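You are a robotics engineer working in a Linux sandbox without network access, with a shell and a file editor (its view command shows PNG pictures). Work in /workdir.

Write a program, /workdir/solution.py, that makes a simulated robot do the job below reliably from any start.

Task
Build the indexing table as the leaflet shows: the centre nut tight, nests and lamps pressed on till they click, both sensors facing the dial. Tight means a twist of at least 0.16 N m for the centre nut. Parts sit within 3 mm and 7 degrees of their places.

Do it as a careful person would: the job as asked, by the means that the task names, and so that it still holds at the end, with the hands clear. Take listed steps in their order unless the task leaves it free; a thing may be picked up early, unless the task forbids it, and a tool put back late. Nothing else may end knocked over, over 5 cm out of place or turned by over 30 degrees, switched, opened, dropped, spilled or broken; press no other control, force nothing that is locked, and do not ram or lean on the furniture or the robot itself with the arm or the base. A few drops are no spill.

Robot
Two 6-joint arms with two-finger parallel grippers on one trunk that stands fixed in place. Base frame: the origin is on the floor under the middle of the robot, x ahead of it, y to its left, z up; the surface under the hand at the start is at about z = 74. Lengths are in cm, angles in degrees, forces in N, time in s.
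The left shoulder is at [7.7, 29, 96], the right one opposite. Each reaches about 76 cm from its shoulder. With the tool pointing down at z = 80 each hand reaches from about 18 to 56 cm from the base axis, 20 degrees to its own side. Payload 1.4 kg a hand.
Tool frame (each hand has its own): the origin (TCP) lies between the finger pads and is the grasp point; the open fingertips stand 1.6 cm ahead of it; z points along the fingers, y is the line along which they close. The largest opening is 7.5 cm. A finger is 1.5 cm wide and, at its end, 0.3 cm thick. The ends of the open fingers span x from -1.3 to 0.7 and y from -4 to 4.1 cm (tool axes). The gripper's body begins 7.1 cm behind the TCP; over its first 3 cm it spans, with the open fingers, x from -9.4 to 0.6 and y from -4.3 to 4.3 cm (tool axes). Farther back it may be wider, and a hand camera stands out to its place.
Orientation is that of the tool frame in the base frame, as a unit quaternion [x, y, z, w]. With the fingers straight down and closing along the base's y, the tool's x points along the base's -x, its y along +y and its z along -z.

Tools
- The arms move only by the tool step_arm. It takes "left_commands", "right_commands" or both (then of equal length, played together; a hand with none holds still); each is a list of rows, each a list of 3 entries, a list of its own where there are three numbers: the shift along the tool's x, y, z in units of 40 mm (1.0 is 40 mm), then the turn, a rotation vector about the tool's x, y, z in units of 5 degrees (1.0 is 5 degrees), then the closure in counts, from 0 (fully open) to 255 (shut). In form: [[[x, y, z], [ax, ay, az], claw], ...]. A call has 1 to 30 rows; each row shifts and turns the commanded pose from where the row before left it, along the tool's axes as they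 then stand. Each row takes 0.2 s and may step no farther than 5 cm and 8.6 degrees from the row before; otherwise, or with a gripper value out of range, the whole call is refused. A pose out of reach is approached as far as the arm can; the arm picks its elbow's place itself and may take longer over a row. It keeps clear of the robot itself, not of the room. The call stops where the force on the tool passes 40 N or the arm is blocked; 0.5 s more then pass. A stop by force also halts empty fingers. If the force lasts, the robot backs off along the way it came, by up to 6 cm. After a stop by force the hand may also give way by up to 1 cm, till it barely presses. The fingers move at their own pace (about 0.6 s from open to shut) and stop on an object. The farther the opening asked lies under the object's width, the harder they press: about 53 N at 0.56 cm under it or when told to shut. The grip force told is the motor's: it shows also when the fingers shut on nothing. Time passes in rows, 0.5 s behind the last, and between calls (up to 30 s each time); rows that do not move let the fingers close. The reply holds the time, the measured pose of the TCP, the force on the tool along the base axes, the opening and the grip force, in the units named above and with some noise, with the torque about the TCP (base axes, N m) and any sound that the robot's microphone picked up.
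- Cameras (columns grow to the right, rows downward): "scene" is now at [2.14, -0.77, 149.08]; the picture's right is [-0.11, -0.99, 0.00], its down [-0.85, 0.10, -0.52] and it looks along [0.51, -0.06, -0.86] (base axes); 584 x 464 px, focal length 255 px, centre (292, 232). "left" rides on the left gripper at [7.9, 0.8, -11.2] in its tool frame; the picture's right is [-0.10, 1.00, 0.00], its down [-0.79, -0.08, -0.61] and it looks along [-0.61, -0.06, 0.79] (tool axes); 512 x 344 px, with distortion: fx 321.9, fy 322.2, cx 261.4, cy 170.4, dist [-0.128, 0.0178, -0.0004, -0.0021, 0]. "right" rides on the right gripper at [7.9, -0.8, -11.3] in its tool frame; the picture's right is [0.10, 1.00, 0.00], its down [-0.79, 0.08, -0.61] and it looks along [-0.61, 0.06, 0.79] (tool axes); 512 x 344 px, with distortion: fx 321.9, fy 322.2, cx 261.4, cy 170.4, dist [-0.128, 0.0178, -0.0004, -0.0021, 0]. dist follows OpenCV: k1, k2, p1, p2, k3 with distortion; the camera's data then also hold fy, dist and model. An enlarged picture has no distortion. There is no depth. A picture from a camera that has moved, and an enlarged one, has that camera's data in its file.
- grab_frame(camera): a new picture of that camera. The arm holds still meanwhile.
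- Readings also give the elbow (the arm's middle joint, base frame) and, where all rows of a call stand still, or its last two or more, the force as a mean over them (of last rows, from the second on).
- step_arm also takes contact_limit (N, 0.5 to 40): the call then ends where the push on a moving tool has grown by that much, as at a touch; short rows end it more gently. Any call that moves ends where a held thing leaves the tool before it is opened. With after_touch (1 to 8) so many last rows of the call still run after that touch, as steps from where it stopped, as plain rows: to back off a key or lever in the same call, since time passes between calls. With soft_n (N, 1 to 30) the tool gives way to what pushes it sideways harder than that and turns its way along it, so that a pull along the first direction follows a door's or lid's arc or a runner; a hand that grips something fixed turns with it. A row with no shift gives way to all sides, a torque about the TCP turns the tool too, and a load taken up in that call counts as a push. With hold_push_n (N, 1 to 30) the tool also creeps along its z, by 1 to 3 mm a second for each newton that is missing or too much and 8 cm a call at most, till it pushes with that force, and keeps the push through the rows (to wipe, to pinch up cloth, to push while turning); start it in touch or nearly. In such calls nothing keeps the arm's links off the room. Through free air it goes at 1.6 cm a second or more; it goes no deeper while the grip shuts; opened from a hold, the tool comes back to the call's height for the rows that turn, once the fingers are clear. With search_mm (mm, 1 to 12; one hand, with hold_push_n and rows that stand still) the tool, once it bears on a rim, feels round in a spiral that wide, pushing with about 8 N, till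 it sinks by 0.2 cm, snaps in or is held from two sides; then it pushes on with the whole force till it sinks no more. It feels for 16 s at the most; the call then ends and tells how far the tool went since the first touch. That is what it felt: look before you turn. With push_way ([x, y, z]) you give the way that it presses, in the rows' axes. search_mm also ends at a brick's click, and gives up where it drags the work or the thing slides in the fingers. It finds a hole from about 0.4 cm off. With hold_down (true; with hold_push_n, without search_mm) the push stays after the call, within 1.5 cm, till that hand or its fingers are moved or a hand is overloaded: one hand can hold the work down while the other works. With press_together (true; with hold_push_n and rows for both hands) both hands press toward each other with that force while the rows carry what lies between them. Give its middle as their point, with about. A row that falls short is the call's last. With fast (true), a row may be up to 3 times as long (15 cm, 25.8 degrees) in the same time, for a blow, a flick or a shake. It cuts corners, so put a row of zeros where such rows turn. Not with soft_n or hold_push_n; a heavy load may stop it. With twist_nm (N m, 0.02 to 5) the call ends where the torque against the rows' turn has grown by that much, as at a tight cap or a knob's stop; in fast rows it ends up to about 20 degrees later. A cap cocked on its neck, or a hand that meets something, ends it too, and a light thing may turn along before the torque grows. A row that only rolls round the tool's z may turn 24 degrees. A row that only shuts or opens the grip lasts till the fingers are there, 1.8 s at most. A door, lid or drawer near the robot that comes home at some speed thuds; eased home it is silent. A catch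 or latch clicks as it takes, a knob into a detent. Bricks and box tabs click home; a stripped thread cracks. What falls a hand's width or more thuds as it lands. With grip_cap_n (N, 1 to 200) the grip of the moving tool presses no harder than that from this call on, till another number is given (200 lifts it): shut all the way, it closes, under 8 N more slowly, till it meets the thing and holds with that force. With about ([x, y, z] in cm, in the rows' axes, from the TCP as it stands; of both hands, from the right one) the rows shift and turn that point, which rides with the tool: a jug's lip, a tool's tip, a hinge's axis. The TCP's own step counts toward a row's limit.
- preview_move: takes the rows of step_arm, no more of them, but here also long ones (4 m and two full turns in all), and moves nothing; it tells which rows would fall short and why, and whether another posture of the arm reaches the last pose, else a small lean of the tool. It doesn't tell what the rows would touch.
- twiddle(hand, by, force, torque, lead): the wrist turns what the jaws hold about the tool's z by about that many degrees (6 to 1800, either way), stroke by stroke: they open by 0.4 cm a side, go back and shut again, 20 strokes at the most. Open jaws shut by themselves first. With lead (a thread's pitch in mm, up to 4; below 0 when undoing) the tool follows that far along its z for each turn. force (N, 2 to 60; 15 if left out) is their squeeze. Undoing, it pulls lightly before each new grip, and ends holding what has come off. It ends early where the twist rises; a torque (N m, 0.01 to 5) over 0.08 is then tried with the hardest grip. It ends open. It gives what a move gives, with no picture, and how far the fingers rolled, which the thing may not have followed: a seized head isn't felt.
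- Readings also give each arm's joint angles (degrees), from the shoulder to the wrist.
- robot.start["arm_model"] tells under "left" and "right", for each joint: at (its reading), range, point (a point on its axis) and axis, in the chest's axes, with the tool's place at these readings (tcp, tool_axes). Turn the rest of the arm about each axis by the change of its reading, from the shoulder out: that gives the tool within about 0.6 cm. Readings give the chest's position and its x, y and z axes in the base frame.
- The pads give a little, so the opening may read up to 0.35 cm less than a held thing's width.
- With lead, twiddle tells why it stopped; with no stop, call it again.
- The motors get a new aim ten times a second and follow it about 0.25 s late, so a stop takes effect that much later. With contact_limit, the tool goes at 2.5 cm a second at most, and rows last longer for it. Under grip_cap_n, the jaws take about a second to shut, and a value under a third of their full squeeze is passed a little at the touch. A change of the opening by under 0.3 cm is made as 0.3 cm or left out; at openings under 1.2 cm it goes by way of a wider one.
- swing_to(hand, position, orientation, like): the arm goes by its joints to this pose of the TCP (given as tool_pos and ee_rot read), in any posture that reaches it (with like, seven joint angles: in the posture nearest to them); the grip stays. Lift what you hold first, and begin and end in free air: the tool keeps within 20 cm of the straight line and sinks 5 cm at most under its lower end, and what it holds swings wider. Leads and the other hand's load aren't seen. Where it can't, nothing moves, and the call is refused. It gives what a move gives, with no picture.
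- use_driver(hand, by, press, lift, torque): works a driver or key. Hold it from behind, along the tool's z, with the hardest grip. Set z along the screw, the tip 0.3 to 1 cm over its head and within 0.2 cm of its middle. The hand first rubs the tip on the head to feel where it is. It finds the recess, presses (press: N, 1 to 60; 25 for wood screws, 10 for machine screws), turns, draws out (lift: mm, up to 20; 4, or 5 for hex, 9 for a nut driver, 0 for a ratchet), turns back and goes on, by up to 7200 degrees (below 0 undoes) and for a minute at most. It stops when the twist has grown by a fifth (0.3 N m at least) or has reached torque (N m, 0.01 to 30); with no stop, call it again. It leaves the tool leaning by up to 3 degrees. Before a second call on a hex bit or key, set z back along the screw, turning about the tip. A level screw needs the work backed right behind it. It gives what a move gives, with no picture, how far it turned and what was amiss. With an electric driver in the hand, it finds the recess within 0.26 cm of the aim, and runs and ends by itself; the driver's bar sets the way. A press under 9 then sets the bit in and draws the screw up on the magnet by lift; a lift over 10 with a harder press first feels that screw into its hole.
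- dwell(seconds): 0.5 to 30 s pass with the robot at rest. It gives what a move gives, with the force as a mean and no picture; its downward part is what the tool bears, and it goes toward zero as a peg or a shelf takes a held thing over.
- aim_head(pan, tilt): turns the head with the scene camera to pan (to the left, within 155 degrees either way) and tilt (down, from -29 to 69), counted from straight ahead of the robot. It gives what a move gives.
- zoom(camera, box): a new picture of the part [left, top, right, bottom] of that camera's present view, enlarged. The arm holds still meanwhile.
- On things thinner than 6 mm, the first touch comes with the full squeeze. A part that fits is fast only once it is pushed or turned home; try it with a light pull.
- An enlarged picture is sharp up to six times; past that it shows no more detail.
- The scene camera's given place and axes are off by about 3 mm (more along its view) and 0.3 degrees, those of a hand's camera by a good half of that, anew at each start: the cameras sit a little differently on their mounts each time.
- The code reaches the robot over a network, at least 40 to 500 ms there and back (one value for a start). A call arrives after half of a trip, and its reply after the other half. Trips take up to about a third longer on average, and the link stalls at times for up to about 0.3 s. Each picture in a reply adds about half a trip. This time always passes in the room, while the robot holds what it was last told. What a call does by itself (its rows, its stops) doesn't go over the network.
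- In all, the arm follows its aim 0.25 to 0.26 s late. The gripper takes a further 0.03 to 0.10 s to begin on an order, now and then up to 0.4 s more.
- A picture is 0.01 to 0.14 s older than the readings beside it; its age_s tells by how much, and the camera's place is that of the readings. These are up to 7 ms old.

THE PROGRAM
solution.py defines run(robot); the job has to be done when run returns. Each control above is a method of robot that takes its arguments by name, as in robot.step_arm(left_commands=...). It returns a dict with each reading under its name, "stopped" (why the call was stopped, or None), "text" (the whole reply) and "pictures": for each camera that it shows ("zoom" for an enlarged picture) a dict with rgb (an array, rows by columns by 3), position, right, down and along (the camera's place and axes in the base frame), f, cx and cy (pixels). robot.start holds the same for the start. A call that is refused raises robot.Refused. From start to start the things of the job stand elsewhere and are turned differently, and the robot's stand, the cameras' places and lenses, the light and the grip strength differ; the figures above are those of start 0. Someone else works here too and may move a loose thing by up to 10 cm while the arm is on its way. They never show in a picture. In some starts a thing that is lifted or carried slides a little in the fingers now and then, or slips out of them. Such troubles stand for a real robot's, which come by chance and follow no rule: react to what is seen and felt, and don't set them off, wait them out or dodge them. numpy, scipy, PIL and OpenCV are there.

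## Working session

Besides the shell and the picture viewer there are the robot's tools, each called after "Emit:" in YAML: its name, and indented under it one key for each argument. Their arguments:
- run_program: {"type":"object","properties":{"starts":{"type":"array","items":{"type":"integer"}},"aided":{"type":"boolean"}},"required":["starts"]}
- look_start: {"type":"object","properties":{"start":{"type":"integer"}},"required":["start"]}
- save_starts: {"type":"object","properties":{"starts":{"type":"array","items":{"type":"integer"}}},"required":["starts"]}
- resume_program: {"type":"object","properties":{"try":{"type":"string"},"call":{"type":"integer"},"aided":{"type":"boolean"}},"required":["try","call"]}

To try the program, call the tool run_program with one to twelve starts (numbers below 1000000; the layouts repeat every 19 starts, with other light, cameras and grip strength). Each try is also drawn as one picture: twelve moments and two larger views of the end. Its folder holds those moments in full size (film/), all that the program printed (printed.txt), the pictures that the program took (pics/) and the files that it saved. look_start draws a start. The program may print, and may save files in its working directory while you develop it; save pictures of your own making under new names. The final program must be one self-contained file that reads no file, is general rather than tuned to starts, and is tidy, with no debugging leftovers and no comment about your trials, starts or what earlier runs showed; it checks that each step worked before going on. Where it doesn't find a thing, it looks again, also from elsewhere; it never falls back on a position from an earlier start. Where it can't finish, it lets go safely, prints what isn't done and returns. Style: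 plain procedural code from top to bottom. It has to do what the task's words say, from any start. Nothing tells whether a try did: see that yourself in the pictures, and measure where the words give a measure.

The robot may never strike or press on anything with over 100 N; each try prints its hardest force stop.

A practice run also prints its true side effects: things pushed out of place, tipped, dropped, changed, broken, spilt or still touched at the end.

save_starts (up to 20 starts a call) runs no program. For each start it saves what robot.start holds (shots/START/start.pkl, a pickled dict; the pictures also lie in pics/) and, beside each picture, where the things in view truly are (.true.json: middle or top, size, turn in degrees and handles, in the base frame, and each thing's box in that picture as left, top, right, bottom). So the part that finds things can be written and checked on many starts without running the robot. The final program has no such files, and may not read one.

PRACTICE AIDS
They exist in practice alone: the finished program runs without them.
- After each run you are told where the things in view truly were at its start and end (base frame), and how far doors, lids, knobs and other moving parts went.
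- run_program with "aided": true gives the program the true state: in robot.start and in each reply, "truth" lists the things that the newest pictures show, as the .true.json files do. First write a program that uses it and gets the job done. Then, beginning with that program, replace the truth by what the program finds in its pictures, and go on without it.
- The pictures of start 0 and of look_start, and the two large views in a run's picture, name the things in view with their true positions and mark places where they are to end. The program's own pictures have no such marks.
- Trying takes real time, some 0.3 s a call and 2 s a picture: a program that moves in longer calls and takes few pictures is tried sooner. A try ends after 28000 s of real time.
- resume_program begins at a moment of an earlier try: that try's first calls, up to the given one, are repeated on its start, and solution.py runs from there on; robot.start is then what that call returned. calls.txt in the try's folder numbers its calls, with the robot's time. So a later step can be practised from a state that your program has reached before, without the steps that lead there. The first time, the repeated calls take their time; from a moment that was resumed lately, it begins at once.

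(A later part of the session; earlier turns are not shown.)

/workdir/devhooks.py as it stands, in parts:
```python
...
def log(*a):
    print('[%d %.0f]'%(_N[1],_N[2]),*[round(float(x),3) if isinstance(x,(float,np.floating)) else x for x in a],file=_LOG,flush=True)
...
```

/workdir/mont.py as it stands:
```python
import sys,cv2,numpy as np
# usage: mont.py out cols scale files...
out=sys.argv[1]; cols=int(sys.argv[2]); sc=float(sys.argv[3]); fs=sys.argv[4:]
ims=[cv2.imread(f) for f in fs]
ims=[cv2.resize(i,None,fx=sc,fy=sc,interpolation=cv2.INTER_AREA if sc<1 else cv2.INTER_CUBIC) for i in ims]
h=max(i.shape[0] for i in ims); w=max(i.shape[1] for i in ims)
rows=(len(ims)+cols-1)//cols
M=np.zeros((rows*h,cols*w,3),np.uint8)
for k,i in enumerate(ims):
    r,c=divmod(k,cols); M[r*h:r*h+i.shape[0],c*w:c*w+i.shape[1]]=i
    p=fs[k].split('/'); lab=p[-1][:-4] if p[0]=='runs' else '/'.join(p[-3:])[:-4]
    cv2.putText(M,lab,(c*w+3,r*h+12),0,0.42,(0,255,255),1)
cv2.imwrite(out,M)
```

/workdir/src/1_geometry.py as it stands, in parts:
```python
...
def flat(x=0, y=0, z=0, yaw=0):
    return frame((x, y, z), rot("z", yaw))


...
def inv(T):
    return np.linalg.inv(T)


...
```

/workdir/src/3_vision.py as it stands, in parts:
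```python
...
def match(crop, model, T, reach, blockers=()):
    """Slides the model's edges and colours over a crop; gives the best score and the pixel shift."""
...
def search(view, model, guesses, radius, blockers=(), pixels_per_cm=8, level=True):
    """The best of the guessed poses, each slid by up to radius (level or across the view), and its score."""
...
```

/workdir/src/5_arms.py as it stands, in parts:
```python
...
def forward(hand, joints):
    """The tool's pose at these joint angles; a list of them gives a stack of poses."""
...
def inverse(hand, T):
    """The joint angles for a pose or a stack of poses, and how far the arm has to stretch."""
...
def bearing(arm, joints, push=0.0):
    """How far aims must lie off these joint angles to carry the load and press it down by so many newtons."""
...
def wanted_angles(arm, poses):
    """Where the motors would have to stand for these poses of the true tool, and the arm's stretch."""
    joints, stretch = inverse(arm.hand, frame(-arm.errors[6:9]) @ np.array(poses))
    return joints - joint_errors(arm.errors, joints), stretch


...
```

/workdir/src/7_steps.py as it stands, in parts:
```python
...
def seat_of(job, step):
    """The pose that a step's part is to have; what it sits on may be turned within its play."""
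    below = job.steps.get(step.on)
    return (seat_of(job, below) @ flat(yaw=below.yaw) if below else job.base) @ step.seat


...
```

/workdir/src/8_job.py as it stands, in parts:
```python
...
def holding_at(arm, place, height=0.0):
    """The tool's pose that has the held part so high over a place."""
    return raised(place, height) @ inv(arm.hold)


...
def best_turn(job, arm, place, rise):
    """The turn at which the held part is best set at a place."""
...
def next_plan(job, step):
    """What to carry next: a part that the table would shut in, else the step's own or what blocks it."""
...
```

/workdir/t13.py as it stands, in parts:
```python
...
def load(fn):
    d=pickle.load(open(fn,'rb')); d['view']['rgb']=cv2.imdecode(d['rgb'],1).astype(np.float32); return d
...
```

View /workdir/v/a.png

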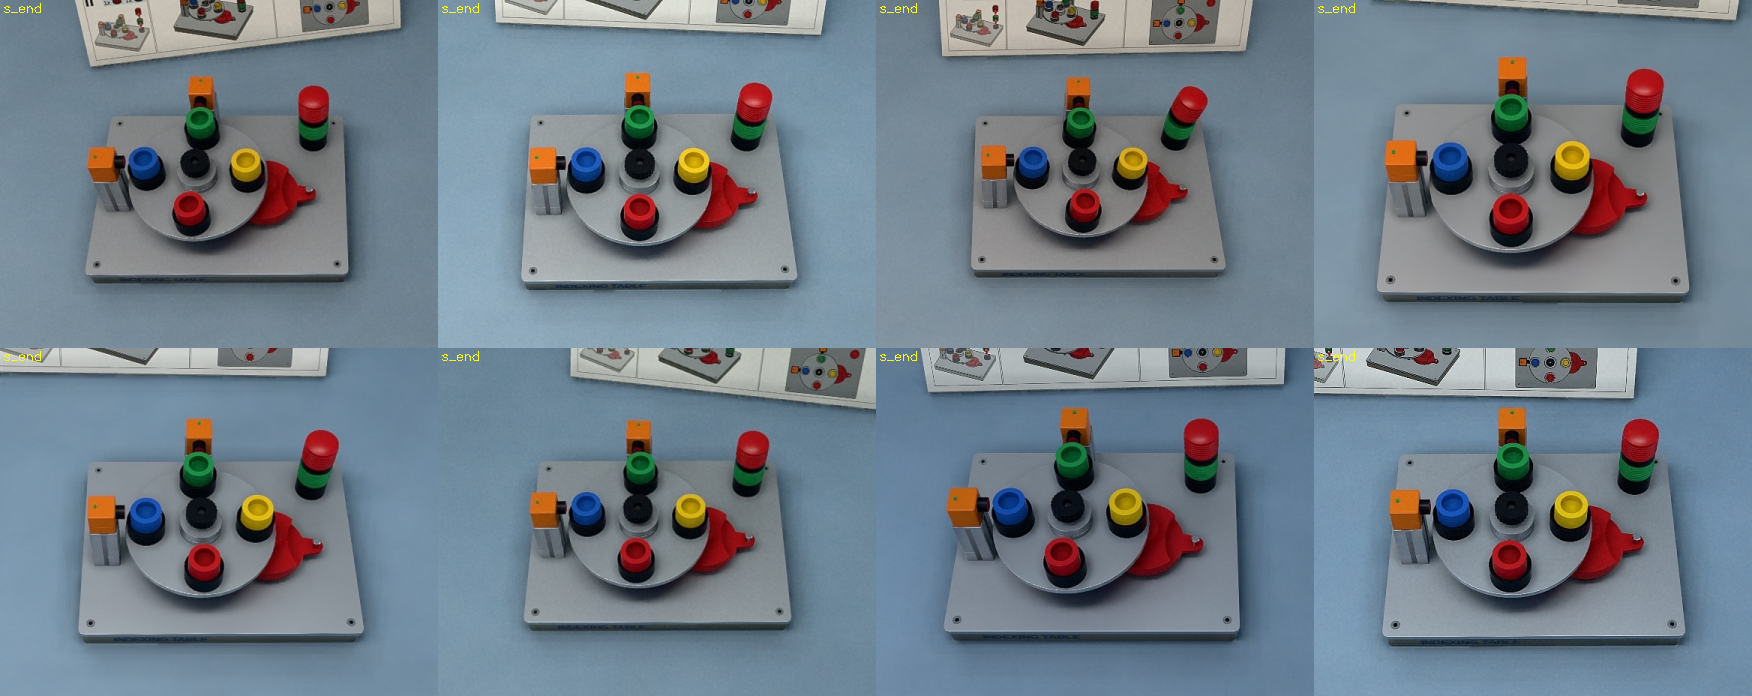

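```bash
cd /workdir && for s in 2 10; do echo "== $s"; awk '/CARRY nut/{f=1} f{print} /TROUBLE centre/{exit}' runs/030_start$s/log.txt | grep -v "fit " | cut -c1-200 | tail -75; done
```

```text
== 2
[209 362] CARRY nut -> centre nut right tilt 30.0 cost 1.577 from [36.75  1.88]
[213 376]   look nut 0.892 0.859 [-0.13  0.31  0.42] -0.0
[215 377]   look nut 0.926 0.903 [-0.21  0.51  0.47] 0.0
[222 384]   look nut 0.911 0.871 [-0.2   0.44  0.45] 0.0
[222 384]   grip miss [-0.05 -0.02 -0.03] droop [-0.01 -0.16  0.02 -0.07  0.01 -0.03]
[226 396]   hold [ 0.01 -0.    0.01 -0.    0.04  0.  ] 0.557 loose [-0.04  0.04  0.32 12.15 12.05  0.  ] 0.312 
[228 400]   hover 0 [-0.06 -0.03  1.41  0.09 -0.01 -0.1 ]
[229 402]   sink 0.7 [-0.08 -0.09  1.15 -0.65  0.21  0.01]
[230 406]   hover 1 [-0.03  0.14  1.42  0.2   0.02 -0.14]
[231 408]   sink 0.7 [-0.03  0.24  0.78  0.43  0.01 -0.08]
[231 408]   HOME centre nut 1 [-0.03  0.24  0.78  0.43  0.01 -0.08]
[232 412]   stroke 99.293 0.7 [-0.39  0.09  0.06] [0.12, -0.05, 0.05] False
[234 416]   pull 0.207
[239 430]   stroke 99.783 0.666 [-0.09  0.06 -0.23] [0.11, -0.02, 0.05] False
[244 444]   stroke 99.337 0.631 [-0.19  0.08 -0.09] [0.06, -0.03, 0.07] False
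[249 458]   stroke 99.582 0.596 [-0.07  0.05 -0.08] [0.07, -0.09, 0.05] False
[254 472]   stroke 99.476 0.562 [-0.27  0.12  0.16] [0.0, 0.07, 0.04] False
[259 486]   stroke 99.49 0.527 [-0.12  0.07 -0.1 ] [0.0, 0.0, 0.09] False
[264 500]   stroke 99.572 0.493 [-0.3   0.13 -0.37] [0.11, 0.0, 0.09] False
[269 514]   stroke 99.338 0.458 [-0.29  0.06  0.05] [0.03, -0.04, 0.06] False
[274 528]   stroke 99.425 0.424 [-0.18  0.07 -0.18] [0.04, 0.02, 0.04] False
[279 542]   stroke 99.355 0.389 [-0.23 -0.01  0.32] [-0.01, 0.07, 0.07] False
[284 555]   stroke 99.375 0.355 [-0.33  0.06  0.28] [0.09, 0.0, 0.06] False
[289 569]   stroke 99.295 0.32 [-0.32  0.05 -0.46] [-0.02, 0.06, 0.04] False
[294 582]   stroke 99.067 0.286 [-0.2   0.07 -0.  ] [-0.09, 0.1, 0.08] False
[299 596]   stroke 99.058 0.251 [-0.29 -0.02  0.15] [-0.05, 0.01, 0.03] False
[304 610]   stroke 99.106 0.217 [-0.3   0.01 -0.09] [0.0, -0.02, 0.07] False
[309 624]   stroke 99.048 0.182 [-0.4  -0.04  0.07] [0.03, -0.02, 0.07] False
[314 638]   stroke 100.056 0.148 [ 0.49 -0.26  0.65] [0.01, -0.01, 0.01] False
[319 652]   stroke 99.268 0.113 [-0.25  0.   -0.23] [-0.11, 0.08, 0.04] False
[324 666]   stroke 99.45 0.079 [-0.43  0.07 -0.21] [0.21, -0.06, 0.05] False
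[329 680]   stroke 99.12 0.044 [-0.25 -0.04 -0.07] [-0.14, 0.13, 0.02] False
[334 694]   stroke 99.111 0.01 [-0.28  0.06  0.06] [-0.13, 0.07, 0.07] True
[339 705]   tighten 3 [0.02, 0.0, 0.06]
[340 706]   tighten 6 [0.08, -0.11, 0.05]
[341 707]   tighten 9 [0.1, -0.28, 0.03]
[342 708]   tighten 12 [0.05, 0.0, 0.05]
[343 710]   tighten 15 [-0.06, -0.08, 0.06]
[344 711]   tighten 18 [-0.12, 0.0, 0.05]
[345 712]   tighten 21 [-0.02, -0.2, 0.1]
[346 714]   tighten 24 [-0.09, -0.18, 0.05]
[347 715]   tighten 27 [-0.06, 0.08, 0.05]
[348 716]   tighten 30 [-0.13, -0.04, 0.05]
[349 717]   tighten 33 [-0.08, 0.05, 0.06]
[350 719]   tighten 36 [-0.09, -0.13, 0.08]
[351 720]   tighten 39 [-0.21, 0.04, 0.08]
[352 721]   tighten 42 [-0.19, 0.06, 0.09]
[353 722]   tighten 45 [-0.03, -0.31, 0.05]
[358 735]   stroke 99.169 0 [-0.47  0.07  0.04] [0.11, 0.05, 0.04] True
[363 746]   tighten 3 [0.01, 0.04, 0.03]
[364 748]   tighten 6 [0.01, 0.04, 0.0]
[365 749]   tighten 9 [0.0, 0.04, 0.02]
[366 750]   tighten 12 [0.03, 0.03, 0.04]
[367 751]   tighten 15 [-0.01, 0.02, 0.05]
[368 752]   tighten 18 [0.02, 0.03, 0.06]
[369 754]   tighten 21 [0.0, 0.02, 0.04]
[370 755]   tighten 24 [0.0, 0.03, 0.07]
[371 756]   tighten 27 [0.02, 0.02, 0.02]
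[372 758]   tighten 30 [-0.01, 0.05, 0.03]
[373 759]   tighten 33 [0.02, 0.04, 0.04]
[374 760]   tighten 36 [0.01, 0.01, 0.04]
[375 761]   tighten 39 [0.0, 0.0, 0.08]
[376 762]   tighten 42 [-0.03, 0.04, 0.03]
[377 764]   tighten 45 [0.0, 0.01, 0.03]
[382 775]    step_arm r 15 {'twist_nm': 0.28, 'grip_cap_n': 25} F [-3.0, -1.6, -0.7] gap 0.68 0.0 stopped in row 5 (right hand): the held thing left the tool; the commanded pose is now the measured on
[383 776] TROUBLE centre nut it slipped out of the fingers
== 10
[200 318] CARRY nut -> centre nut left tilt 20.0 cost 1.025 from [35.07 18.43]
[203 323]   look nut 0.931 0.828 [-0.05 -0.08  0.33] -0.0
[205 325]   look nut 0.982 0.903 [-0.   -0.11  0.29] -0.0
[210 329]   look nut 0.963 0.946 [-0.04 -0.1   0.29] -0.0
[210 329]   grip miss [ 0.08 -0.01  0.02] droop [ 0.01 -0.15  0.15 -0.23 -0.02  0.12]
[214 337]   hold [ 0.01  0.01  0.01 -0.   -0.05 -0.  ] 0.7 loose [-0.    0.01  0.02  0.12 -0.35 -0.  ] 0.7 
[216 341]   hover 0 [-0.05  0.06  1.3   0.21  0.22  0.06]
[217 343]   sink 0.7 [-0.09  0.01  0.75 -0.14  0.11  0.04]
[217 343]   HOME centre nut 0 [-0.09  0.01  0.75 -0.14  0.11  0.04]
[218 347]   stroke 119.628 0.7 [ 0.03  0.14 -0.06] [-0.02, -0.19, 0.04] False
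[220 352]   pull 0.183
[227 381]   stroke 119.674 0.658 [0.05 0.04 0.  ] [0.01, -0.03, 0.04] False
[234 411]   stroke 119.521 0.617 [ 0.02  0.11 -0.06] [0.13, 0.15, 0.06] False
[241 440]   stroke 119.706 0.575 [ 0.08  0.23 -0.28] [-0.03, -0.37, 0.08] False
[248 470]   stroke 119.471 0.534 [0.05 0.2  0.13] [-0.04, -0.25, 0.09] False
[255 500]   stroke 119.427 0.492 [ 0.    0.24 -0.07] [0.02, -0.12, 0.08] False
[262 530]   stroke 119.435 0.451 [ 0.05  0.27 -0.08] [0.05, -0.26, 0.05] False
[269 559]   stroke 119.393 0.409 [-0.04  0.34  0.28] [0.02, -0.26, 0.09] False
[276 589]   stroke 119.495 0.368 [-0.    0.24  0.16] [0.05, -0.19, 0.05] False
[283 619]   stroke 119.588 0.326 [-0.07  0.38  0.24] [0.0, -0.27, 0.07] False
[290 649]   stroke 119.503 0.285 [-0.05  0.37 -0.07] [0.04, -0.21, 0.06] False
[297 679]   stroke 119.838 0.243 [-0.53 -0.77  0.74] [0.01, 0.01, 0.03] False
[303 705]    step_arm l 1 {'grip_cap_n': 25} F [0.8, -0.3, -0.7] gap 0.61 0.1 stopped in row 1 (left hand): the held thing left the tool; the commanded pose is now the measured one 
[304 706] TROUBLE centre nut it slipped out of the fingers
```

```bash
cd /workdir && sed -n '219,236p' runs/030_start10/calls.txt | cut -c1-220; echo; sed -n '244,260p' runs/030_start8/calls.txt | cut -c1-220; awk '/CARRY nut/{f=1} f{print} /HOME centre/{g=1} g&&/stroke/{n++} n>4{exit}' runs/030_start8/log.txt | grep -v "fit " | cut -c1-200 | tail -32;  awk '/CARRY nut/{f=1} f{print} /HOME centre/{g=1} g&&/stroke/{n++} n>4{exit}' runs/030_start16/log.txt | grep -v "fit " | cut -c1-200 | tail -22
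```

```text
219 349.4 s step_arm
220 351.6 s step_arm
221 352.5 s step_arm
222 359.1 s step_arm
223 365.7 s step_arm
224 371.5 s step_arm
225 375.1 s step_arm
226 376.9 s step_arm
227 381.0 s step_arm
228 382.0 s step_arm
229 388.6 s step_arm
230 395.4 s step_arm
231 401.1 s step_arm
232 404.7 s step_arm
233 406.5 s step_arm
234 410.7 s step_arm
235 411.7 s step_arm
236 418.3 s step_arm

244 379.0 s zoom
245 379.2 s zoom
246 383.0 s step_arm
247 385.2 s step_arm
248 389.9 s step_arm
249 392.1 s step_arm
250 394.3 s step_arm
251 395.3 s step_arm
252 400.9 s step_arm
253 401.8 s swing_to
254 405.8 s step_arm
255 407.5 s step_arm
256 412.1 s step_arm
257 413.1 s step_arm
258 418.9 s step_arm
259 420.2 s swing_to
260 424.5 s step_arm
[223 347] CARRY nut -> centre nut left tilt 55.0 cost 5.931 from [77.01 24.42]
[226 355]   look nut 0.951 0.882 [-0.2   0.12 -0.47] 0.0
[228 356]   look nut 0.923 0.86 [-0.32  0.36 -0.57] 0.001
[240 369]   look nut 1.01 0.731 [-0.27  0.36 -0.46] 0.002
[240 369]   grip miss [-0.1  -0.03 -0.05] droop [ 0.02 -0.13  0.01  0.02  0.02 -0.02]
[244 379]   hold [-0.    0.01  0.   -0.   -0.01  0.  ] 0.278 loose [-0.1   0.03  0.38  0.07  0.31 -0.  ] 0.776 SLID
[246 383]   hover 0 [-0.01  0.1   1.3   0.33  0.02 -0.09]
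[247 385]   sink 0.7 [-0.26 -0.03  0.51 -0.17  0.92 -0.24]
[247 385]   HOME centre nut 0 [-0.26 -0.03  0.51 -0.17  0.92 -0.24]
[248 390]   stroke 139.916 0.7 [ 0.13  0.16 -0.43] [0.0, -0.02, 0.05] False
[250 394]   pull 0.232
[252 401]    step_arm l 30  F [-2.3, -0.3, 3.2] gap 4.6 2.9 stopped in row 25 (left hand): the force on the tool passed its limit at 43 N (the readings are from after the stop); the commanded pose is 
[256 412]   stroke 140.455 0.651 [ 0.1  -0.07 -0.34] [0.05, 0.11, 0.02] False
[258 419]    step_arm l 30  F [-1.3, 2.6, 0.4] gap 4.56 1.0 stopped in row 26 (left hand): the force on the tool passed its limit at 42 N (the readings are from after the stop); the commanded pose is 
[262 431]   stroke 140.068 0.603 [ 0.12 -0.02 -0.21] [-0.07, -0.02, 0.05] False
[264 437]    step_arm l 30  F [-2.6, 0.0, 2.7] gap 4.6 2.0 stopped in row 25 (left hand): the force on the tool passed its limit at 40 N (the readings are from after the stop); the commanded pose is n
[268 449]   stroke 140.113 0.554 [ 0.11 -0.04 -0.18] [0.06, 0.06, 0.07] False
[270 456]    step_arm l 30  F [0.9, -0.9, 2.7] gap 4.64 0.1 stopped in row 26 (left hand): the force on the tool passed its limit at 41 N (the readings are from after the stop); the commanded pose is 
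[274 467]   stroke 140.369 0.505 [ 0.11 -0.09 -0.12] [-0.06, 0.01, 0.04] False
[185 304] CARRY nut -> centre nut left tilt 25.0 cost 1.217 from [55.84 55.51]
[188 310]   look nut 0.966 0.815 [-0.42 -0.04 -0.1 ] 0.0
[190 311]   look nut 0.954 0.87 [-0.42 -0.01 -0.02] 0.0
[200 321]   look nut 0.94 0.957 [-0.46 -0.06  0.02] 0.0
[200 321]   grip miss [ 0.03  0.05 -0.06] droop [-0.01 -0.06 -0.09  0.01 -0.01 -0.07]
[204 332]   hold [-0.01  0.   -0.02  0.    0.03  0.  ] 0.629 loose [ -0.04  -0.04   0.15 -10.56   8.85  -0.  ] 0.338 
[206 336]   hover 0 [-0.03  0.15  1.35 -0.09  0.15  0.02]
[207 338]   sink 0.7 [-0.03  0.04  0.69 -0.15  0.19  0.03]
[207 338]   HOME centre nut 0 [-0.03  0.04  0.69 -0.15  0.19  0.03]
[208 343]   stroke 119.402 0.7 [ 0.09  0.15 -0.1 ] [0.03, -0.01, 0.06] False
[210 347]   pull 0.219
[217 377]   stroke 119.79 0.659 [ 0.14  0.1  -0.36] [0.02, -0.25, 0.06] False
[224 406]   stroke 119.768 0.617 [ 0.11  0.07 -0.37] [-0.05, 0.02, 0.07] False
[231 436]   stroke 119.789 0.575 [ 0.14  0.04 -0.08] [0.01, -0.04, 0.06] False
[238 466]   stroke 119.975 0.534 [0.11 0.   0.08] [-0.06, -0.13, 0.04] False
```

```bash
cd /workdir && awk '/CARRY green lamp -> green/{f=1} f{print}' runs/030_start15/log.txt | grep -v "fit \|look " | cut -c1-170 | head -60; echo; awk '/CARRY nest -> nest for blue/{f=1} f{print} /TROUBLE/{exit}' runs/030_start9/log.txt | grep -v "fit \|look " | cut -c1-170 | head -70
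```

```text
[711 1196] CARRY green lamp -> green lamp right tilt 40.0 cost 1.736 from [62.31 -5.  ]
[728 1220]   grip miss [-0.04 -0.    0.01] droop [-0.07 -0.02 -0.05 -0.02 -0.05 -0.06]
[729 1222]   turn cost 0.776
[732 1228]   hold [-0.01  0.07  0.03 -0.03  0.04 -0.  ] 0.75 loose [-0.1   0.03  0.05  0.09 -0.04  0.  ] 0.808 
[734 1231]   hover 0 [-0.1  -0.02  1.22  0.14  0.16 -0.09]
[735 1234]   sink 0.55 [ 0.03 -0.05  0.81  0.07 -0.21 -0.14]
[736 1238]   hover 1 [ 0.05 -0.02  1.25 -0.06  0.09 -0.01]
[737 1240]   sink 0.55 [ 0.07 -0.01  0.81 -0.01 -0.08 -0.01]
[738 1244]   hover 2 [-0.05 -0.    1.36  0.06  0.12 -0.  ]
[739 1246]   sink 0.55 [ 0.04  0.03  0.78  0.16 -0.2  -0.  ]
[741 1250]   hold [-0.01  0.01 -0.02  0.01 -0.02  0.  ] 0.782 loose [-0.01 -0.01 -0.02 -0.09  0.11  0.  ] 0.798 
[743 1254]   hover 3 [ 0.18  0.02  1.33  0.02 -0.06  1.44]
[744 1256]   sink 0.55 [-0.01  0.    0.81  0.02 -0.04 -0.06]
[745 1260]   hover 4 [-0.04  0.15  1.44  0.06 -0.08 -1.47]
[746 1262]   sink 0.55 [ 0.19  0.09  0.82  0.22 -0.54  0.03]
[747 1266]   hover 5 [-0.15 -0.1   1.25 -0.    0.13 -0.08]
[748 1268]   sink 0.55 [ 0.01  0.03  0.81  0.07 -0.22 -0.07]
[750 1275]    step_arm r 7  F [-0.5, 0.7, 1.9] gap 3.27 53.3 stopped in row 7 (right hand): the arm was blocked; the commanded pose is now the measured one 
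[752 1283]    step_arm r 30  F [-0.7, -0.9, 2.6] gap 3.27 52.6 stopped in row 30 (right hand): the arm was blocked; the commanded pose is now the measured one 
[754 1291]    step_arm r 30  F [0.7, -0.4, 2.0] gap 3.27 53.0 stopped in row 30 (right hand): the arm was blocked; the commanded pose is now the measured one 
[756 1298]    step_arm r 30  F [-1.2, -0.6, 3.3] gap 3.27 52.6 stopped in row 30 (right hand): the arm was blocked; the commanded pose is now the measured one 
[757 1299]   click False right [1.0, 1.8, -0.9]
[760 1305]   pull 2.39
[762 1308]   hold [ 0.01 -0.    0.01 -0.01  0.1  -0.  ] 0.718 loose [-0.05 -0.06 -0.03 -1.85  1.55  0.  ] 0.831 
[764 1312]   hover 6 [-0.19 -0.13  1.21 -0.08 -0.01  2.98]
[765 1315]   sink 0.55 [-0.06 -0.22  0.64 -0.25  0.18 -0.2 ]
[766 1319]    step_arm r 18  F [0.1, -1.7, 1.0] gap 3.27 53.5 stopped in row 18 (right hand): the arm was blocked; the commanded pose is now the measured one {'heard': 's
[767 1320]   click True right [1.0, 0.1, -0.2]
[768 1321]   HOME green lamp 6 [-0.23 -0.12  0.25 -0.12  0.19  3.1 ]
[773 1324]   SEATED green lamp [-0.01 -0.01  0.08 -0.42 -0.11 -0.  ] 0.701 154
[773 1324] checkpoint red_lamp call 773
[773 1324] CARRY red lamp -> red lamp right tilt 50.0 cost 3.334 from [ 74.28 -28.03]
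[790 1343]   grip miss [ 0.03  0.05 -0.19] droop [-0.03 -0.04 -0.03  0.01 -0.05 -0.01]
[791 1344]   turn cost 1.241
[794 1351]   hold [ 0.    0.04 -0.04 -0.01  0.06 -0.  ] 0.684 loose [-0.11  0.05 -0.07 -0.   -1.58 -0.  ] 0.792 
[796 1355]   hover 0 [-0.11 -0.02  1.23 -0.1   0.32  0.26]
[797 1357]   sink 0.55 [-0.06  0.01  0.53  0.16  0.1   0.02]
[798 1362]    step_arm r 20  F [-2.9, -0.6, 3.4] gap 3.27 53.1 stopped in row 20 (right hand): the arm was blocked; the commanded pose is now the measured one {'heard': '
[799 1363]   click True right [-0.4, -0.5, 0.1]
[800 1364]   HOME red lamp 0 [ 0.01  0.   -0.06  0.27 -0.   -0.28]
[805 1368]   SEATED red lamp [-0.    0.06  0.02 -0.04 -0.09  0.  ] 0.734 79
[805 1368] checkpoint end call 805
[810 1374] END 20 real 1343.681

[355 851] CARRY nest -> nest for blue right tilt 15.0 cost 0.234 from [ 59.14 -33.04]
[370 876]   grip miss [-0.07  0.04 -0.1 ] droop [-0.01 -0.2   0.02  0.07 -0.    0.01]
[371 877]   turn cost 0.117
[374 886]   hold [0.   0.07 0.   0.   0.05 0.  ] 1.0 loose [0.01 0.08 0.01 0.07 0.31 0.  ] 1.0 
[375 886]   carrier dial [-0.   -0.02 -0.01  0.01 -0.05 -2.43] 0.911 190 yaw -2.611
[376 890]   hover 0 [-0.   -0.12  1.07 -0.05  0.16 -0.13]
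[377 892]   sink 0.074 [-0.04 -0.04  0.2   0.07  0.04 -0.09]
[378 894]   sink 0.0 [-0.03 -0.04  0.18 -0.   -0.1  -0.09]
[383 904]    step_arm r 5  F [0.3, 0.0, 4.5] gap 3.67 53.5 stopped in row 4 (right hand): the arm was blocked; the commanded pose is now the measured one 
[384 905]   click False right [-3.5, -2.4, 0.8]
[387 910]   pull 1.618
[388 914]   hover 1 [-0.21  0.09  1.25 -0.03  0.23 -0.14]
[389 916]   sink 0.251 [-0.26  0.09 -0.03  0.12  0.65  0.14]
[390 918]   sink 0.0 [-0.21  0.1  -0.06  0.16  0.55  0.16]
[395 929]   click False right [0.9, 0.2, 7.8]
[399 942]   pull 17.841
[401 951]   hover 2 [  4.74  -2.05  13.12  -9.7  -21.83   0.31]
[402 954]   sink 12.125 [ -0.01   0.38  21.57  -8.58 -19.58   0.42]
[405 962]   hold [ 0.   -0.01  0.   -0.   -0.    0.  ] 0.302 loose [  0.18  -0.03   0.21  -2.72 -10.12   0.  ] 1.0 SLID
[406 962]   carrier dial [-0. -0.  0.  0.  0. -0.] 0.0 0 yaw -2.611
[408 970]   hover 3 [  3.99  -1.33  12.92 -10.02 -21.73   1.87]
[409 973]   sink 11.924 [ -1.85   1.5   18.89  -9.54 -20.3    0.57]
[411 981]   hover 4 [  4.2   -1.66  12.66  -9.41 -21.79  -0.91]
[412 983]   sink 11.66 [ -1.56   1.27  18.99  -8.57 -21.05   0.55]
[414 991]   hover 5 [  3.99  -1.63  12.48  -9.47 -21.42   0.47]
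[415 994]   sink 11.475 [ -1.56   1.4   18.58  -9.04 -20.66   0.49]
[418 1002]   hold [-0.    0.   -0.   -0.   -0.02 -0.  ] 1.0 loose [ 0.01  0.   -0.01 -0.08 -0.3   0.  ] 1.0 
[419 1002]   carrier dial [ 0. -0.  0. -0. -0.  0.] 0.0 0 yaw -2.611
[420 1009]   hover 6 [  3.87  -1.74  12.99 -10.29 -21.35   3.21]
[421 1012]   sink 11.986 [ -1.61   1.45  19.15  -9.94 -20.3    0.59]
[423 1020]   hover 7 [  4.17  -1.6   12.88  -8.96 -22.13  -2.44]
[424 1022]   sink 11.877 [ -1.97   1.43  19.09  -7.86 -21.28   0.5 ]
[426 1030]   hover 8 [  4.1   -1.29  13.34  -9.83 -22.16   0.38]
[427 1033]   sink 12.342 [ -1.97   1.5   19.55  -9.29 -21.07   0.66]
[430 1040]   hold [-0.01 -0.   -0.01 -0.   -0.01  0.  ] 1.0 loose [ 0.   -0.   -0.02 -0.08 -0.29  0.  ] 1.0 
[431 1040]   carrier dial [-0. -0.  0.  0. -0. -0.] 0.0 0 yaw -2.611
[433 1048]   hover 9 [  4.16  -1.65  13.06  -9.73 -22.02   0.41]
[434 1051]   sink 12.056 [ -1.97   1.46  18.89  -9.   -20.71   0.4 ]
[436 1059]   hover 10 [  4.17  -1.4   12.76  -8.42 -22.03  -4.42]
[437 1062]   sink 11.764 [ -2.02   1.32  18.63  -7.08 -21.49   0.38]
[439 1070]   hover 11 [  3.99  -1.51  12.74 -10.41 -21.2    5.27]
[440 1072]   sink 11.74 [ -1.49   1.28  19.05 -10.83 -20.17   0.36]
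[443 1080]   hold [-0.    0.   -0.01 -0.   -0.01  0.  ] 1.0 loose [ 0.01 -0.   -0.02 -0.08 -0.31 -0.  ] 1.0 
[444 1080]   carrier dial [ 0.  0.  0. -0.  0.  0.] 0.0 0 yaw -2.611
[446 1088]   hover 12 [  3.95  -1.66  12.51  -9.57 -21.64   0.45]
[447 1091]   sink 11.509 [ -1.46   1.28  18.61  -9.06 -20.72   0.49]
[449 1099]   hover 13 [  3.98  -1.58  12.6   -9.41 -21.47   0.32]
[450 1102]   sink 11.602 [ -1.83   1.43  18.56  -9.05 -20.56   0.7 ]
[450 1102] TROUBLE nest for blue it doesn't go on
```

```bash
cd /workdir && grep -n "fit " runs/030_start9/log.txt | awk -F'[][ ]+' '$2>=368 && $2<=407' | cut -c1-120; sed -n '376,402p' runs/030_start9/calls.txt | tr '\n' ';'; grep -c . runs/030_start9/printed.txt; awk '/CARRY nut/{f=1} f{print} /CARRY nest/{exit}' runs/030_start9/log.txt | grep -v "fit \|stroke" | cut -c1-200 | tail -22
```

```text
220:[370 876]    fit 91 nest share 0.97 n 70 [-0.02  0.03  0.   -0.06 -0.    0.  ]
221:[370 876]    fit 92 nest share 0.97 n 70 [ 0.   -0.   -0.   -0.05 -0.    0.  ]
225:[374 886]    fit 93 nest share 1.00 n 43 [0.   0.07 0.   0.   0.05 0.  ]
226:[374 886]    fit 94 nest share 1.00 n 44 [-0.01  0.08  0.01 -0.01  0.32  0.  ]
228:[375 886]    fit 95 model share 0.81 n 333 [-0.08  0.15  0.    0.   -0.05 -0.07]
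229:[375 886]    fit 96 dial share 0.91 n 190 [-0.   -0.02 -0.01  0.01 -0.05 -2.43]
244:[405 962]    fit 97 nest share 0.30 n 43 [ 0.   -0.01  0.   -0.   -0.    0.  ]
245:[405 962]    fit 98 nest share 1.00 n 41 [-0.08  0.09  0.06  0.   -2.48  0.  ]
247:[406 962]    fit 99 model share 0.00 n 0 [ 0. -0.  0.  0.  0.  0.]
248:[406 962]    fit 100 dial share 0.00 n 0 [-0. -0.  0.  0.  0. -0.]
376 890.0 s step_arm;377 892.2 s step_arm;378 894.5 s step_arm;379 897.7 s step_arm;380 899.5 s step_arm;381 901.1 s step_arm;382 902.8 s step_arm;383 904.0 s step_arm;384 904.9 s swing_to;385 905.9 s step_arm;386 908.1 s step_arm;387 910.4 s step_arm;388 914.0 s step_arm;389 916.2 s step_arm;390 918.4 s step_arm;391 921.8 s step_arm;392 923.4 s step_arm;393 925.0 s step_arm;394 926.7 s step_arm;395 928.9 s step_arm;396 935.6 s step_arm;397 936.6 s step_arm;398 939.2 s step_arm;399 941.9 s step_arm;400 948.5 s step_arm;401 950.9 s step_arm;402 953.8 s step_arm;2
[209 349] CARRY nut -> centre nut left tilt 35.0 cost 3.323 from [61.23  4.42]
[212 356]   look nut 0.909 0.901 [-0.09 -0.16 -0.23] 0.0
[214 358]   look nut 1.003 0.965 [-0.17 -0.1  -0.28] 0.0
[229 373]   look nut 0.869 1.0 [-0.18 -0.08 -0.24] 0.0
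[229 373]   grip miss [-0.06 -0.03 -0.09] droop [-0.   -0.07  0.13 -0.21 -0.03 -0.03]
[233 382]   hold [0.01 0.01 0.01 0.   0.12 0.  ] 0.819 loose [ 0.1  -0.03 -0.03  0.25  0.54  0.  ] 0.819 
[235 386]   hover 0 [-0.01 -0.02  1.55  0.09 -0.01  0.05]
[236 388]   sink 0.7 [-0.01  0.14  0.74  0.16 -0.03 -0.47]
[236 388]   HOME centre nut 0 [-0.01  0.14  0.74  0.16 -0.03 -0.47]
[239 396]   pull 0.167
[270 531]    step_arm l 30  F [0.8, -1.4, 1.6] gap 4.62 0.0 stopped in row 16 (left hand): the arm was blocked (hand on something outside); the commanded pose is now the measured one 
[337 816]    step_arm l 18 {'twist_nm': 0.28, 'grip_cap_n': 25} F [-0.7, 1.3, 0.3] gap 2.82 22.4 stopped in row 7 (left hand): the torque grew by the amount asked; the commanded pose is now the measur
[345 842]   tighten 3 [0.04, -0.01, 0.15]
[346 843]   tighten 6 [0.01, 0.06, 0.25]
[347 844]   tighten 9 [0.03, -0.01, 0.28]
[348 845]   tighten 12 [0.16, 0.05, 0.38]
[349 846]   tighten 15 [0.15, 0.1, 0.66]
[355 851]   SEATED centre nut [-0.03  0.01  0.05 -0.05  0.16  0.  ] 0.849 93
[355 851] checkpoint nest_for_blue call 355
[355 851] CARRY nest -> nest for blue right tilt 15.0 cost 0.234 from [ 59.14 -33.04]
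```

```bash
cd /workdir && python3 mont.py v/a.png 2 1.0 runs/030_start9/f/{094,096,098}.jpg runs/030_start9/s_trouble450.jpg
```

```text
(no output)
```

View /workdir/v/a.png

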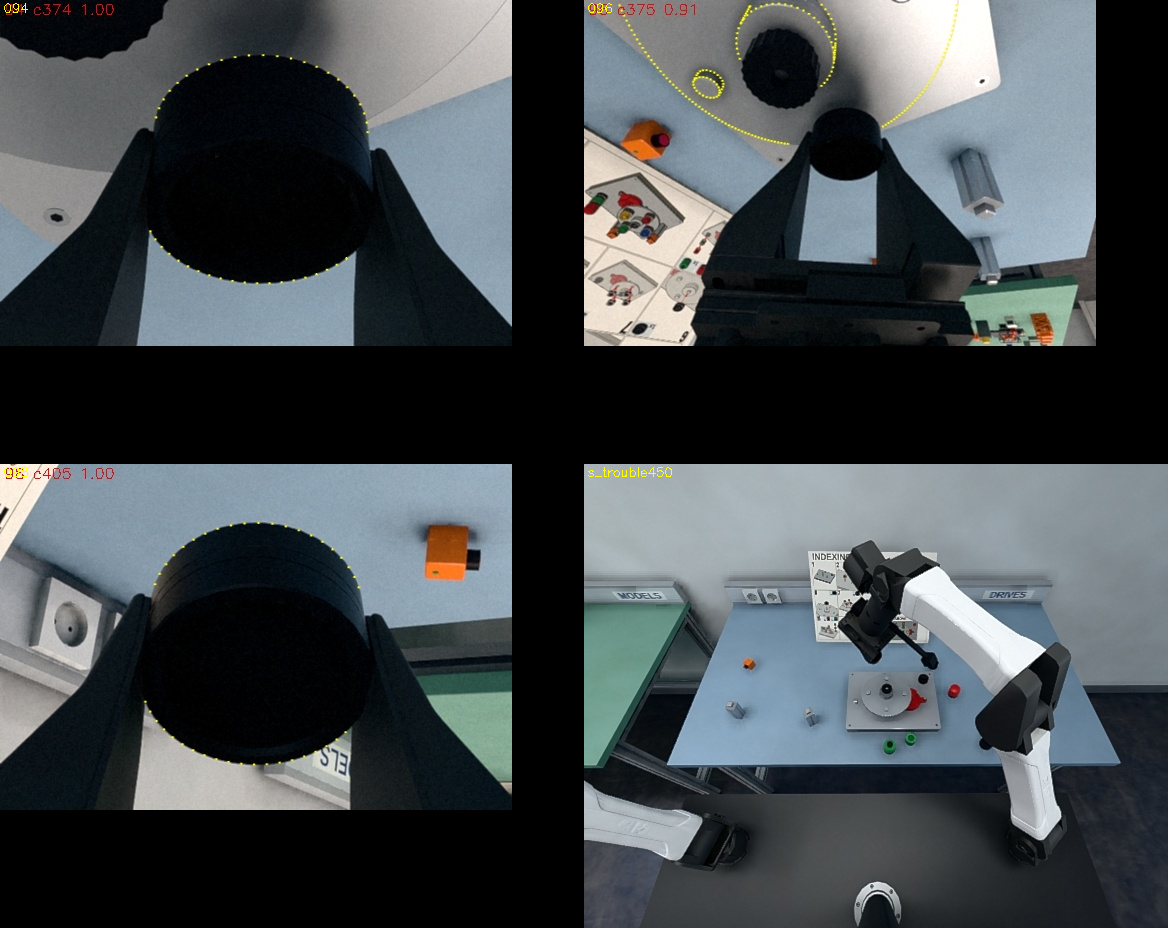

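```bash
cd /workdir && cat lib.py | head -30; cat > t22.py <<'E'
exec(open('lib.py').read())
import pickle
d,n=pickle.load(open('runs/030_start9/ck_nest_for_blue.pkl','rb')); job=SimpleNamespace(**d)
step=job.steps['nest for blue']
plan=next_plan(job,step); arm=plan.arm; arm.load=plan.part; arm.hold=inv(plan.grip); plan.part.pose=None
seat=seat_of(job,step); turn=best_turn(job,arm,seat,step.rise)
T=holding_at(arm,seat@flat(yaw=turn)); j,st=wanted_angles(arm,T); print(arm.hand,j,st,arm.errors)
for push in (18,28,38):
    a=j+bearing(arm,j,push); P=forward(arm.hand,a); print(push,a,inverse(arm.hand,P),P[:3,3]-forward(arm.hand,j)[:3,3])
E
python3 t22.py
```

```text
import glob,pickle,time,os
for f in sorted(glob.glob('/workdir/src/[1-9]_*.py')): exec(compile(open(f).read(),f,'exec'))
np.set_printoptions(precision=2,suppress=True,linewidth=170)
def draw(view,items,sc=1,blockers=()):
    im=cv2.resize(np.clip(view['rgb'][:,:,::-1],0,255).astype(np.uint8),None,fx=sc,fy=sc,interpolation=cv2.INTER_CUBIC)
    for (model,T),col in zip(items,[(0,255,255),(255,0,255),(0,255,0),(0,128,255)]*19):
        X,u,n=visible_edges(view,model,T,blockers)
        for x,y in (u+.5)*sc-.5: cv2.circle(im,(int(x*16),int(y*16)),10,col,-1,cv2.LINE_AA,4)
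    return im
def sheet(ims,cols,fn='v/a.png',sc=1):
    h=max(i.shape[0] for i in ims); w=max(i.shape[1] for i in ims); M=np.zeros((-(-len(ims)//cols)*h,cols*w,3),np.uint8)
    for k,i in enumerate(ims): r,c=divmod(k,cols); M[r*h:r*h+i.shape[0],c*w:c*w+i.shape[1]]=i
    cv2.imwrite(fn,cv2.resize(M,None,fx=sc,fy=sc,interpolation=cv2.INTER_AREA))
def log(*a): pass
right [39.69 51.23 60.55 48.33 -4.54 -7.21] 47.28623146123418 [ 0.25 -0.02  0.4   4.38  1.94 -2.53  1.68  0.27 -0.19  0.25  0.38  0.16 -0.03 -0.12 -0.28 -0.04  0.07  0.07]
18 [39.68 57.42 64.33 52.99 -3.67 -7.35] (array([39.68, 57.42, 64.33, 52.99, -3.67, -7.35]), np.float64(46.68167241255207)) [-4.08 -3.74 -6.84]
28 [39.68 61.   66.44 55.56 -3.19 -7.44] (array([39.68, 61.  , 66.44, 55.56, -3.19, -7.44]), np.float64(46.26791932688949)) [ -6.7   -6.1  -10.04]
38 [39.68 64.59 68.55 58.13 -2.7  -7.52] (array([39.68, 64.59, 68.55, 58.13, -2.7 , -7.52]), np.float64(45.838482665571384)) [ -9.47  -8.59 -12.7 ]
```

```bash
cd /workdir && cat > t23.py <<'E'
import re,sys,glob
for d in sorted(glob.glob('runs/%s_start*'%sys.argv[1])):
    out=[];cur=None
    for l in open(d+'/log.txt'):
        m=re.match(r'\[(\d+) \d+\]\s+(\w+)(.*)',l)
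        if not m: continue
        n,k,r=int(m[1]),m[2],m[3]
        if k=='CARRY':
            cur=re.match(r' (.*) -> (.*) (left|right) tilt (\S+)',r); 
            if re.search(sys.argv[2],cur[1]) and '[' not in cur[2]: out.append('\n  %s %s%.0f:'%(cur[2][-6:],cur[3][0],float(cur[4]))); on=True
            else: on=False
        if not cur or not on: continue
        if k=='hover': out.append(' '); 
        if k=='sink':
            v=[float(x) for x in re.findall(r'-?\d+\.\d*',r.split('[')[1])]
            if out[-1].startswith('s'): out.pop()
            out.append('s%.2f'%v[2]); last=n
        if k=='click': out.append('(%s%d)'%(r.split()[0][0],n-last))
        if k=='pull': out.append('p'+r.strip()[:3])
        if k=='TROUBLE': out.append(' TROUBLE')
    print(d[-7:],''.join(out).replace('\n',' |'))
E
python3 t23.py 030 nest; python3 t23.py 030 lamp
```

```text
_start1  |  r blue l-0: s0.34 s0.30 s0.32 s0.26 s0.27 s-0.06(T2) |   green l10: s0.24 s0.27 s0.25 s0.34 s0.37 s0.32 s0.32 s-0.18(T4) |  yellow r30: s-0.12(T1) |  or red l35: s-0.08(T1)
start10 
start11  |  r blue l10: s-0.23(T1) |   green r30: s-0.07(T2) |  yellow r15: s0.00(T1) |  or red r15: s0.28 s-0.05(T1)
start13  |  r blue l-0: s-0.10(T1) |   green l35: s-0.02(T1) |  yellow r25: s-0.09(T1) |  or red r25: s0.45 s0.46 s0.45 s0.42 s0.44 s0.42 s0.39 s0.43 s0.43 s0.49 s0.49 s0.47 s0.46 s0.48 TROUBLEs0.06 |  or red l-0: s0.36 s-0.12(T1)
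start14 
start15  |  r blue l-0: s-0.09(T1) |   green r30: s-0.07(T2) |  yellow r-0: s0.00(T1) |  or red r30: s0.12(T1)
start16  |  r blue l-0: s0.29 s-0.21(T2) |   green r45: s0.04(T8) |  yellow r30: s-0.02(T1) TROUBLE TROUBLE TROUBLE TROUBLE TROUBLE TROUBLE
_start2 
_start4  |  r blue r20: s-0.10(T1) |   green r20: s0.29 s-0.16(T1) |  yellow r-0: s0.04(T1) |  or red l50: s-0.07(T4)
_start6  |  r blue r-0: s-0.21(T1) |   green r15: s-0.14(T1) |  yellow r25: s-0.04(T1) |  or red r30: s-0.03(T1)
_start8  |  r blue r30: s-0.11(T1) |   green r30: s-0.10(T2) |  yellow r15: s-0.07(T1) |  or red r15: s-0.06(T1)
_start9  |  r blue r15: s0.18(F6)p1.6 s-0.06(F5)p17. s21.57 s18.89 s18.99 s18.58 s19.15 s19.09 s19.55 s18.89 s18.63 s19.05 s18.61 s18.56 TROUBLEs1.00 |  r blue r15: s-0.22(T1) |   green r20: s-0.23(T1) |  yellow r25: s0.27 s0.25 s-0.20(T2) |  or red r35: s-0.09(T1)
_start1  |  n lamp r25: s0.60(T1) |  d lamp r30: s0.54(T1)
start10 
start11  |  n lamp r25: s0.83 s0.80 s0.81 s0.89 s0.86 s0.71(T1) |  d lamp r25: s0.71(T1)
start13  |  n lamp r40: s0.55(T2) |  d lamp r30: s0.55(T1)
start14 
start15  |  n lamp r40: s0.81 s0.81 s0.78 s0.81 s0.82 s0.81(F9)p2.3 s0.64(T2) |  d lamp r50: s0.53(T2)
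start16 
_start2 
_start4  |  n lamp r35: s0.64(T1) |  d lamp r20: s0.52(T1)
_start6  |  n lamp r-0: s0.87 s0.73(T2) |  d lamp r-0: s0.93 s0.89 s0.94 s0.84 s0.91 s0.86 s0.87 s0.94 s0.96 s0.90 s0.92 s0.97 s0.90(F6)p1.7 s0.57(F6)p0.1
_start8  |  n lamp r20: s0.82 s0.88 s0.84 s0.78(F7)p2.1 s0.79(F7)p2.1 s0.74(T1) |  d lamp r35: s0.74(T1)
_start9  |  n lamp r-0: s0.66(F6)p2.0 s0.63(T2) |  d lamp r-0: s0.66(T1)
```

```bash
cd /workdir && awk '/CARRY nest -> nest for red/{f=1} f{print} /TROUBLE/{exit}' runs/030_start13/log.txt | cut -c1-150 | head -42; awk '/CARRY red lamp -> red/{f=1} f{print}' runs/030_start6/log.txt | cut -c1-150 | head -32;  grep "HOME red lamp" runs/030_start6/log.txt
```

```text
[429 809] CARRY nest -> nest for red right tilt 25.0 cost 0.706 from [ 45.63 -31.36]
[432 815]    fit 120 nest share 0.96 n 70 [ 0.1  -0.05 -0.12 -0.05 -0.03  0.  ]
[432 815]    fit 121 nest share 0.96 n 70 [ 0.   -0.   -0.   -0.05 -0.04 -0.  ]
[432 815]   look nest 1.185 0.957 [ 0.07 -0.39 -0.11] 0.0
[434 817]    fit 122 nest share 1.00 n 70 [-0.02  0.02 -0.03 -0.05 -0.05  0.  ]
[434 817]    fit 123 nest share 1.00 n 70 [ 0.   -0.   -0.   -0.05 -0.04  0.  ]
[434 817]   look nest 1.192 1.0 [ 0.06 -0.38 -0.14] 0.0
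[443 826]    fit 124 nest share 0.94 n 70 [ 0.02  0.06  0.03 -0.06 -0.03 -0.  ]
[443 826]    fit 125 nest share 0.94 n 70 [ 0.   -0.   -0.   -0.06 -0.02 -0.  ]
[443 826]   look nest 1.149 0.943 [ 0.07 -0.44 -0.11] 0.001
[443 826]   grip miss [-0.08  0.03 -0.1 ] droop [-0.   -0.09 -0.28  0.17  0.02  0.04]
[444 827]   turn cost 0.38
[447 836]    fit 126 nest share 1.00 n 47 [ 0.01  0.05  0.03 -0.01 -0.08 -0.  ]
[447 836]    fit 127 nest share 1.00 n 47 [ 0.02  0.05  0.03 -0.02 -0.25 -0.  ]
[447 836]   hold [ 0.01  0.05  0.03 -0.01 -0.08 -0.  ] 1.0 loose [ 0.03  0.05  0.03 -0.07 -0.24 -0.  ] 1.0 
[448 836]    fit 128 model share 0.81 n 587 [ 0.03 -0.04 -0.02  0.1   0.02 -0.05]
[448 836]    fit 129 dial share 0.81 n 375 [-0.01 -0.    0.01  0.03 -0.01  0.57]
[448 836]   carrier dial [-0.01 -0.    0.01  0.03 -0.01  0.57] 0.805 375 yaw 0.071
[449 840]   hover 0 [ 0.    0.02  1.53 -0.03 -0.1  -0.14]
[450 843]   sink 0.525 [-0.14 -0.    0.48  0.02  0.4  -0.02]
[451 845]   sink 0.0 [-0.01 -0.01  0.45  0.01  0.06 -0.04]
[452 849]   hover 1 [ 0.03  0.04  1.24  0.03 -0.03 -0.12]
[453 851]   sink 0.244 [-0.04  0.05  0.43  0.06 -0.04 -0.04]
[454 854]   sink 0.0 [-0.02  0.05  0.46  0.08 -0.27 -0.04]
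[455 857]   hover 2 [-0.02 -0.05  1.54  0.02  0.07 -0.07]
[456 860]   sink 0.54 [-0.23 -0.02  0.51  0.14  0.46  0.  ]
[457 862]   sink 0.0 [-0.11 -0.01  0.45  0.17  0.1   0.  ]
[459 866]    fit 130 nest share 0.98 n 47 [-0.    0.01 -0.   -0.01 -0.03 -0.  ]
[459 866]    fit 131 nest share 0.96 n 47 [ 0.    0.01 -0.01 -0.02 -0.21 -0.  ]
[459 866]   hold [-0.    0.01 -0.   -0.01 -0.03 -0.  ] 0.979 loose [ 0.01  0.01 -0.01 -0.05 -0.2  -0.  ] 0.957 
[460 866]    fit 132 model share 0.78 n 597 [ 0.06 -0.05  0.02  0.28 -0.05 -0.09]
[460 866]    fit 133 dial share 0.84 n 396 [ 0.01 -0.01  0.01  0.    0.   -0.78]
[460 866]   carrier dial [ 0.01 -0.01  0.01  0.    0.   -0.78] 0.836 396 yaw -0.711
[461 870]   hover 3 [-0.11  0.04  1.65  0.03 -0.15  1.39]
[462 873]   sink 0.647 [-0.4  -0.07  0.57 -0.    0.92 -0.09]
[463 875]   sink 0.0 [-0.16 -0.06  0.42  0.03  0.31 -0.09]
[464 879]   hover 4 [-0.15 -0.1   1.47  0.11  0.06 -1.53]
[465 881]   sink 0.473 [-0.31  0.06  0.49  0.17  0.69  0.03]
[466 883]   sink 0.0 [-0.18  0.03  0.44  0.14  0.09 -0.01]
[467 887]   hover 5 [0.06 0.13 1.65 0.19 0.04 0.05]
[468 890]   sink 0.647 [-0.34  0.1   0.51  0.22  0.64  0.15]
[469 892]   sink 0.0 [-0.21  0.11  0.42  0.26  0.24  0.12]
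[817 1576] CARRY red lamp -> red lamp right tilt -0.0 cost 0.169 from [ 47.15 -34.48]
[820 1582]    fit 284 red lamp share 0.97 n 73 [-0.   -0.03  0.13 -0.04  0.01  0.  ]
[820 1582]    fit 285 red lamp share 0.97 n 73 [-0.   -0.    0.01 -0.04  0.01  0.  ]
[820 1582]   look red lamp 1.145 0.973 [ 0.04 -0.26  0.2 ] -0.0
[822 1584]    fit 286 red lamp share 0.97 n 72 [ 0.09 -0.01 -0.09 -0.04  0.   -0.  ]
[822 1584]    fit 287 red lamp share 0.97 n 72 [ 0.   -0.   -0.   -0.04  0.   -0.  ]
[822 1584]   look red lamp 1.119 0.972 [ 0.14 -0.27  0.11] -0.0
[830 1592]    fit 288 red lamp share 1.00 n 74 [ 0.02  0.03  0.03 -0.04  0.01  0.  ]
[830 1592]    fit 289 red lamp share 1.00 n 74 [-0.   -0.    0.   -0.03  0.01  0.  ]
[830 1592]   look red lamp 1.094 1.0 [ 0.16 -0.25  0.13] -0.0
[830 1592]   grip miss [-0.12 -0.03 -0.1 ] droop [ 0.02 -0.16 -0.11 -0.03  0.06  0.03]
[831 1595]   turn cost 0.182
[834 1603]    fit 290 red lamp share 0.61 n 41 [ 0.03  0.01  0.02  0.01 -0.02  0.  ]
[834 1603]    fit 291 red lamp share 0.89 n 44 [ 0.12  0.01 -0.12  0.01 -2.75  0.  ]
[834 1603]   hold [ 0.03  0.01  0.02  0.01 -0.02  0.  ] 0.61 loose [  0.57  -0.14   0.01  -2.77 -10.38  -0.  ] 0.886 SLID
[835 1603]    fit 292 model share 0.77 n 412 [ 0.02 -0.07 -0.1   0.06  0.04  0.04]
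[836 1608]   hover 0 [ 0.05  0.12  1.55  0.09 -0.   -0.2 ]
[837 1610]   sink 0.553 [ 0.08  0.17  0.94  0.44 -0.11  0.05]
[838 1612]   sink 0.55 [ 0.08  0.16  0.93  0.38 -0.1  -0.07]
[839 1617]   hover 1 [ 0.04 -0.05  1.18 -0.28 -0.07 -0.04]
[840 1619]   sink 0.55 [ 0.05  0.02  0.89  0.1  -0.1  -0.04]
[841 1623]   hover 2 [-0.16  0.06  1.53  0.18 -0.16  0.11]
[842 1626]   sink 0.55 [-0.17  0.18  0.94  0.34 -0.1   0.12]
[844 1630]    fit 293 red lamp share 0.98 n 44 [ 0.01 -0.01 -0.    0.   -0.07  0.  ]
[844 1630]    fit 294 red lamp share 0.85 n 47 [ 0.01 -0.01 -0.01 -0.   -0.84 -0.  ]
[844 1630]   hold [ 0.01 -0.01 -0.    0.   -0.07  0.  ] 0.977 loose [ 0.03 -0.02 -0.01 -0.22 -0.81  0.  ] 0.851 
[845 1630]    fit 295 model share 0.78 n 443 [ 0.02 -0.03 -0.04  0.08  0.02  0.07]
[846 1634]   hover 3 [ 0.06  0.21  1.25 -0.04 -0.02  1.43]
[847 1637]   sink 0.55 [ 0.09  0.09  0.84  0.13 -0.19 -0.07]
[848 1641]   hover 4 [-0.26  0.12  1.58  0.11 -0.17 -1.38]
[849 1644]   sink 0.58 [-0.06  0.27  0.93  0.43 -0.13  0.01]
[850 1646]   sink 0.55 [-0.05  0.24  0.91  0.72 -0.16  0.  ]
[898 1760]   HOME red lamp 13 [ 0.33 -0.08  0.33 -0.06 -0.28 -0.04]
```

```bash
cd /workdir && python3 mont.py v/a.png 3 1.2 runs/030_start13/f/{126,128,129}.jpg runs/030_start6/f/{290,291,293}.jpg
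```

```text
(no output)
```

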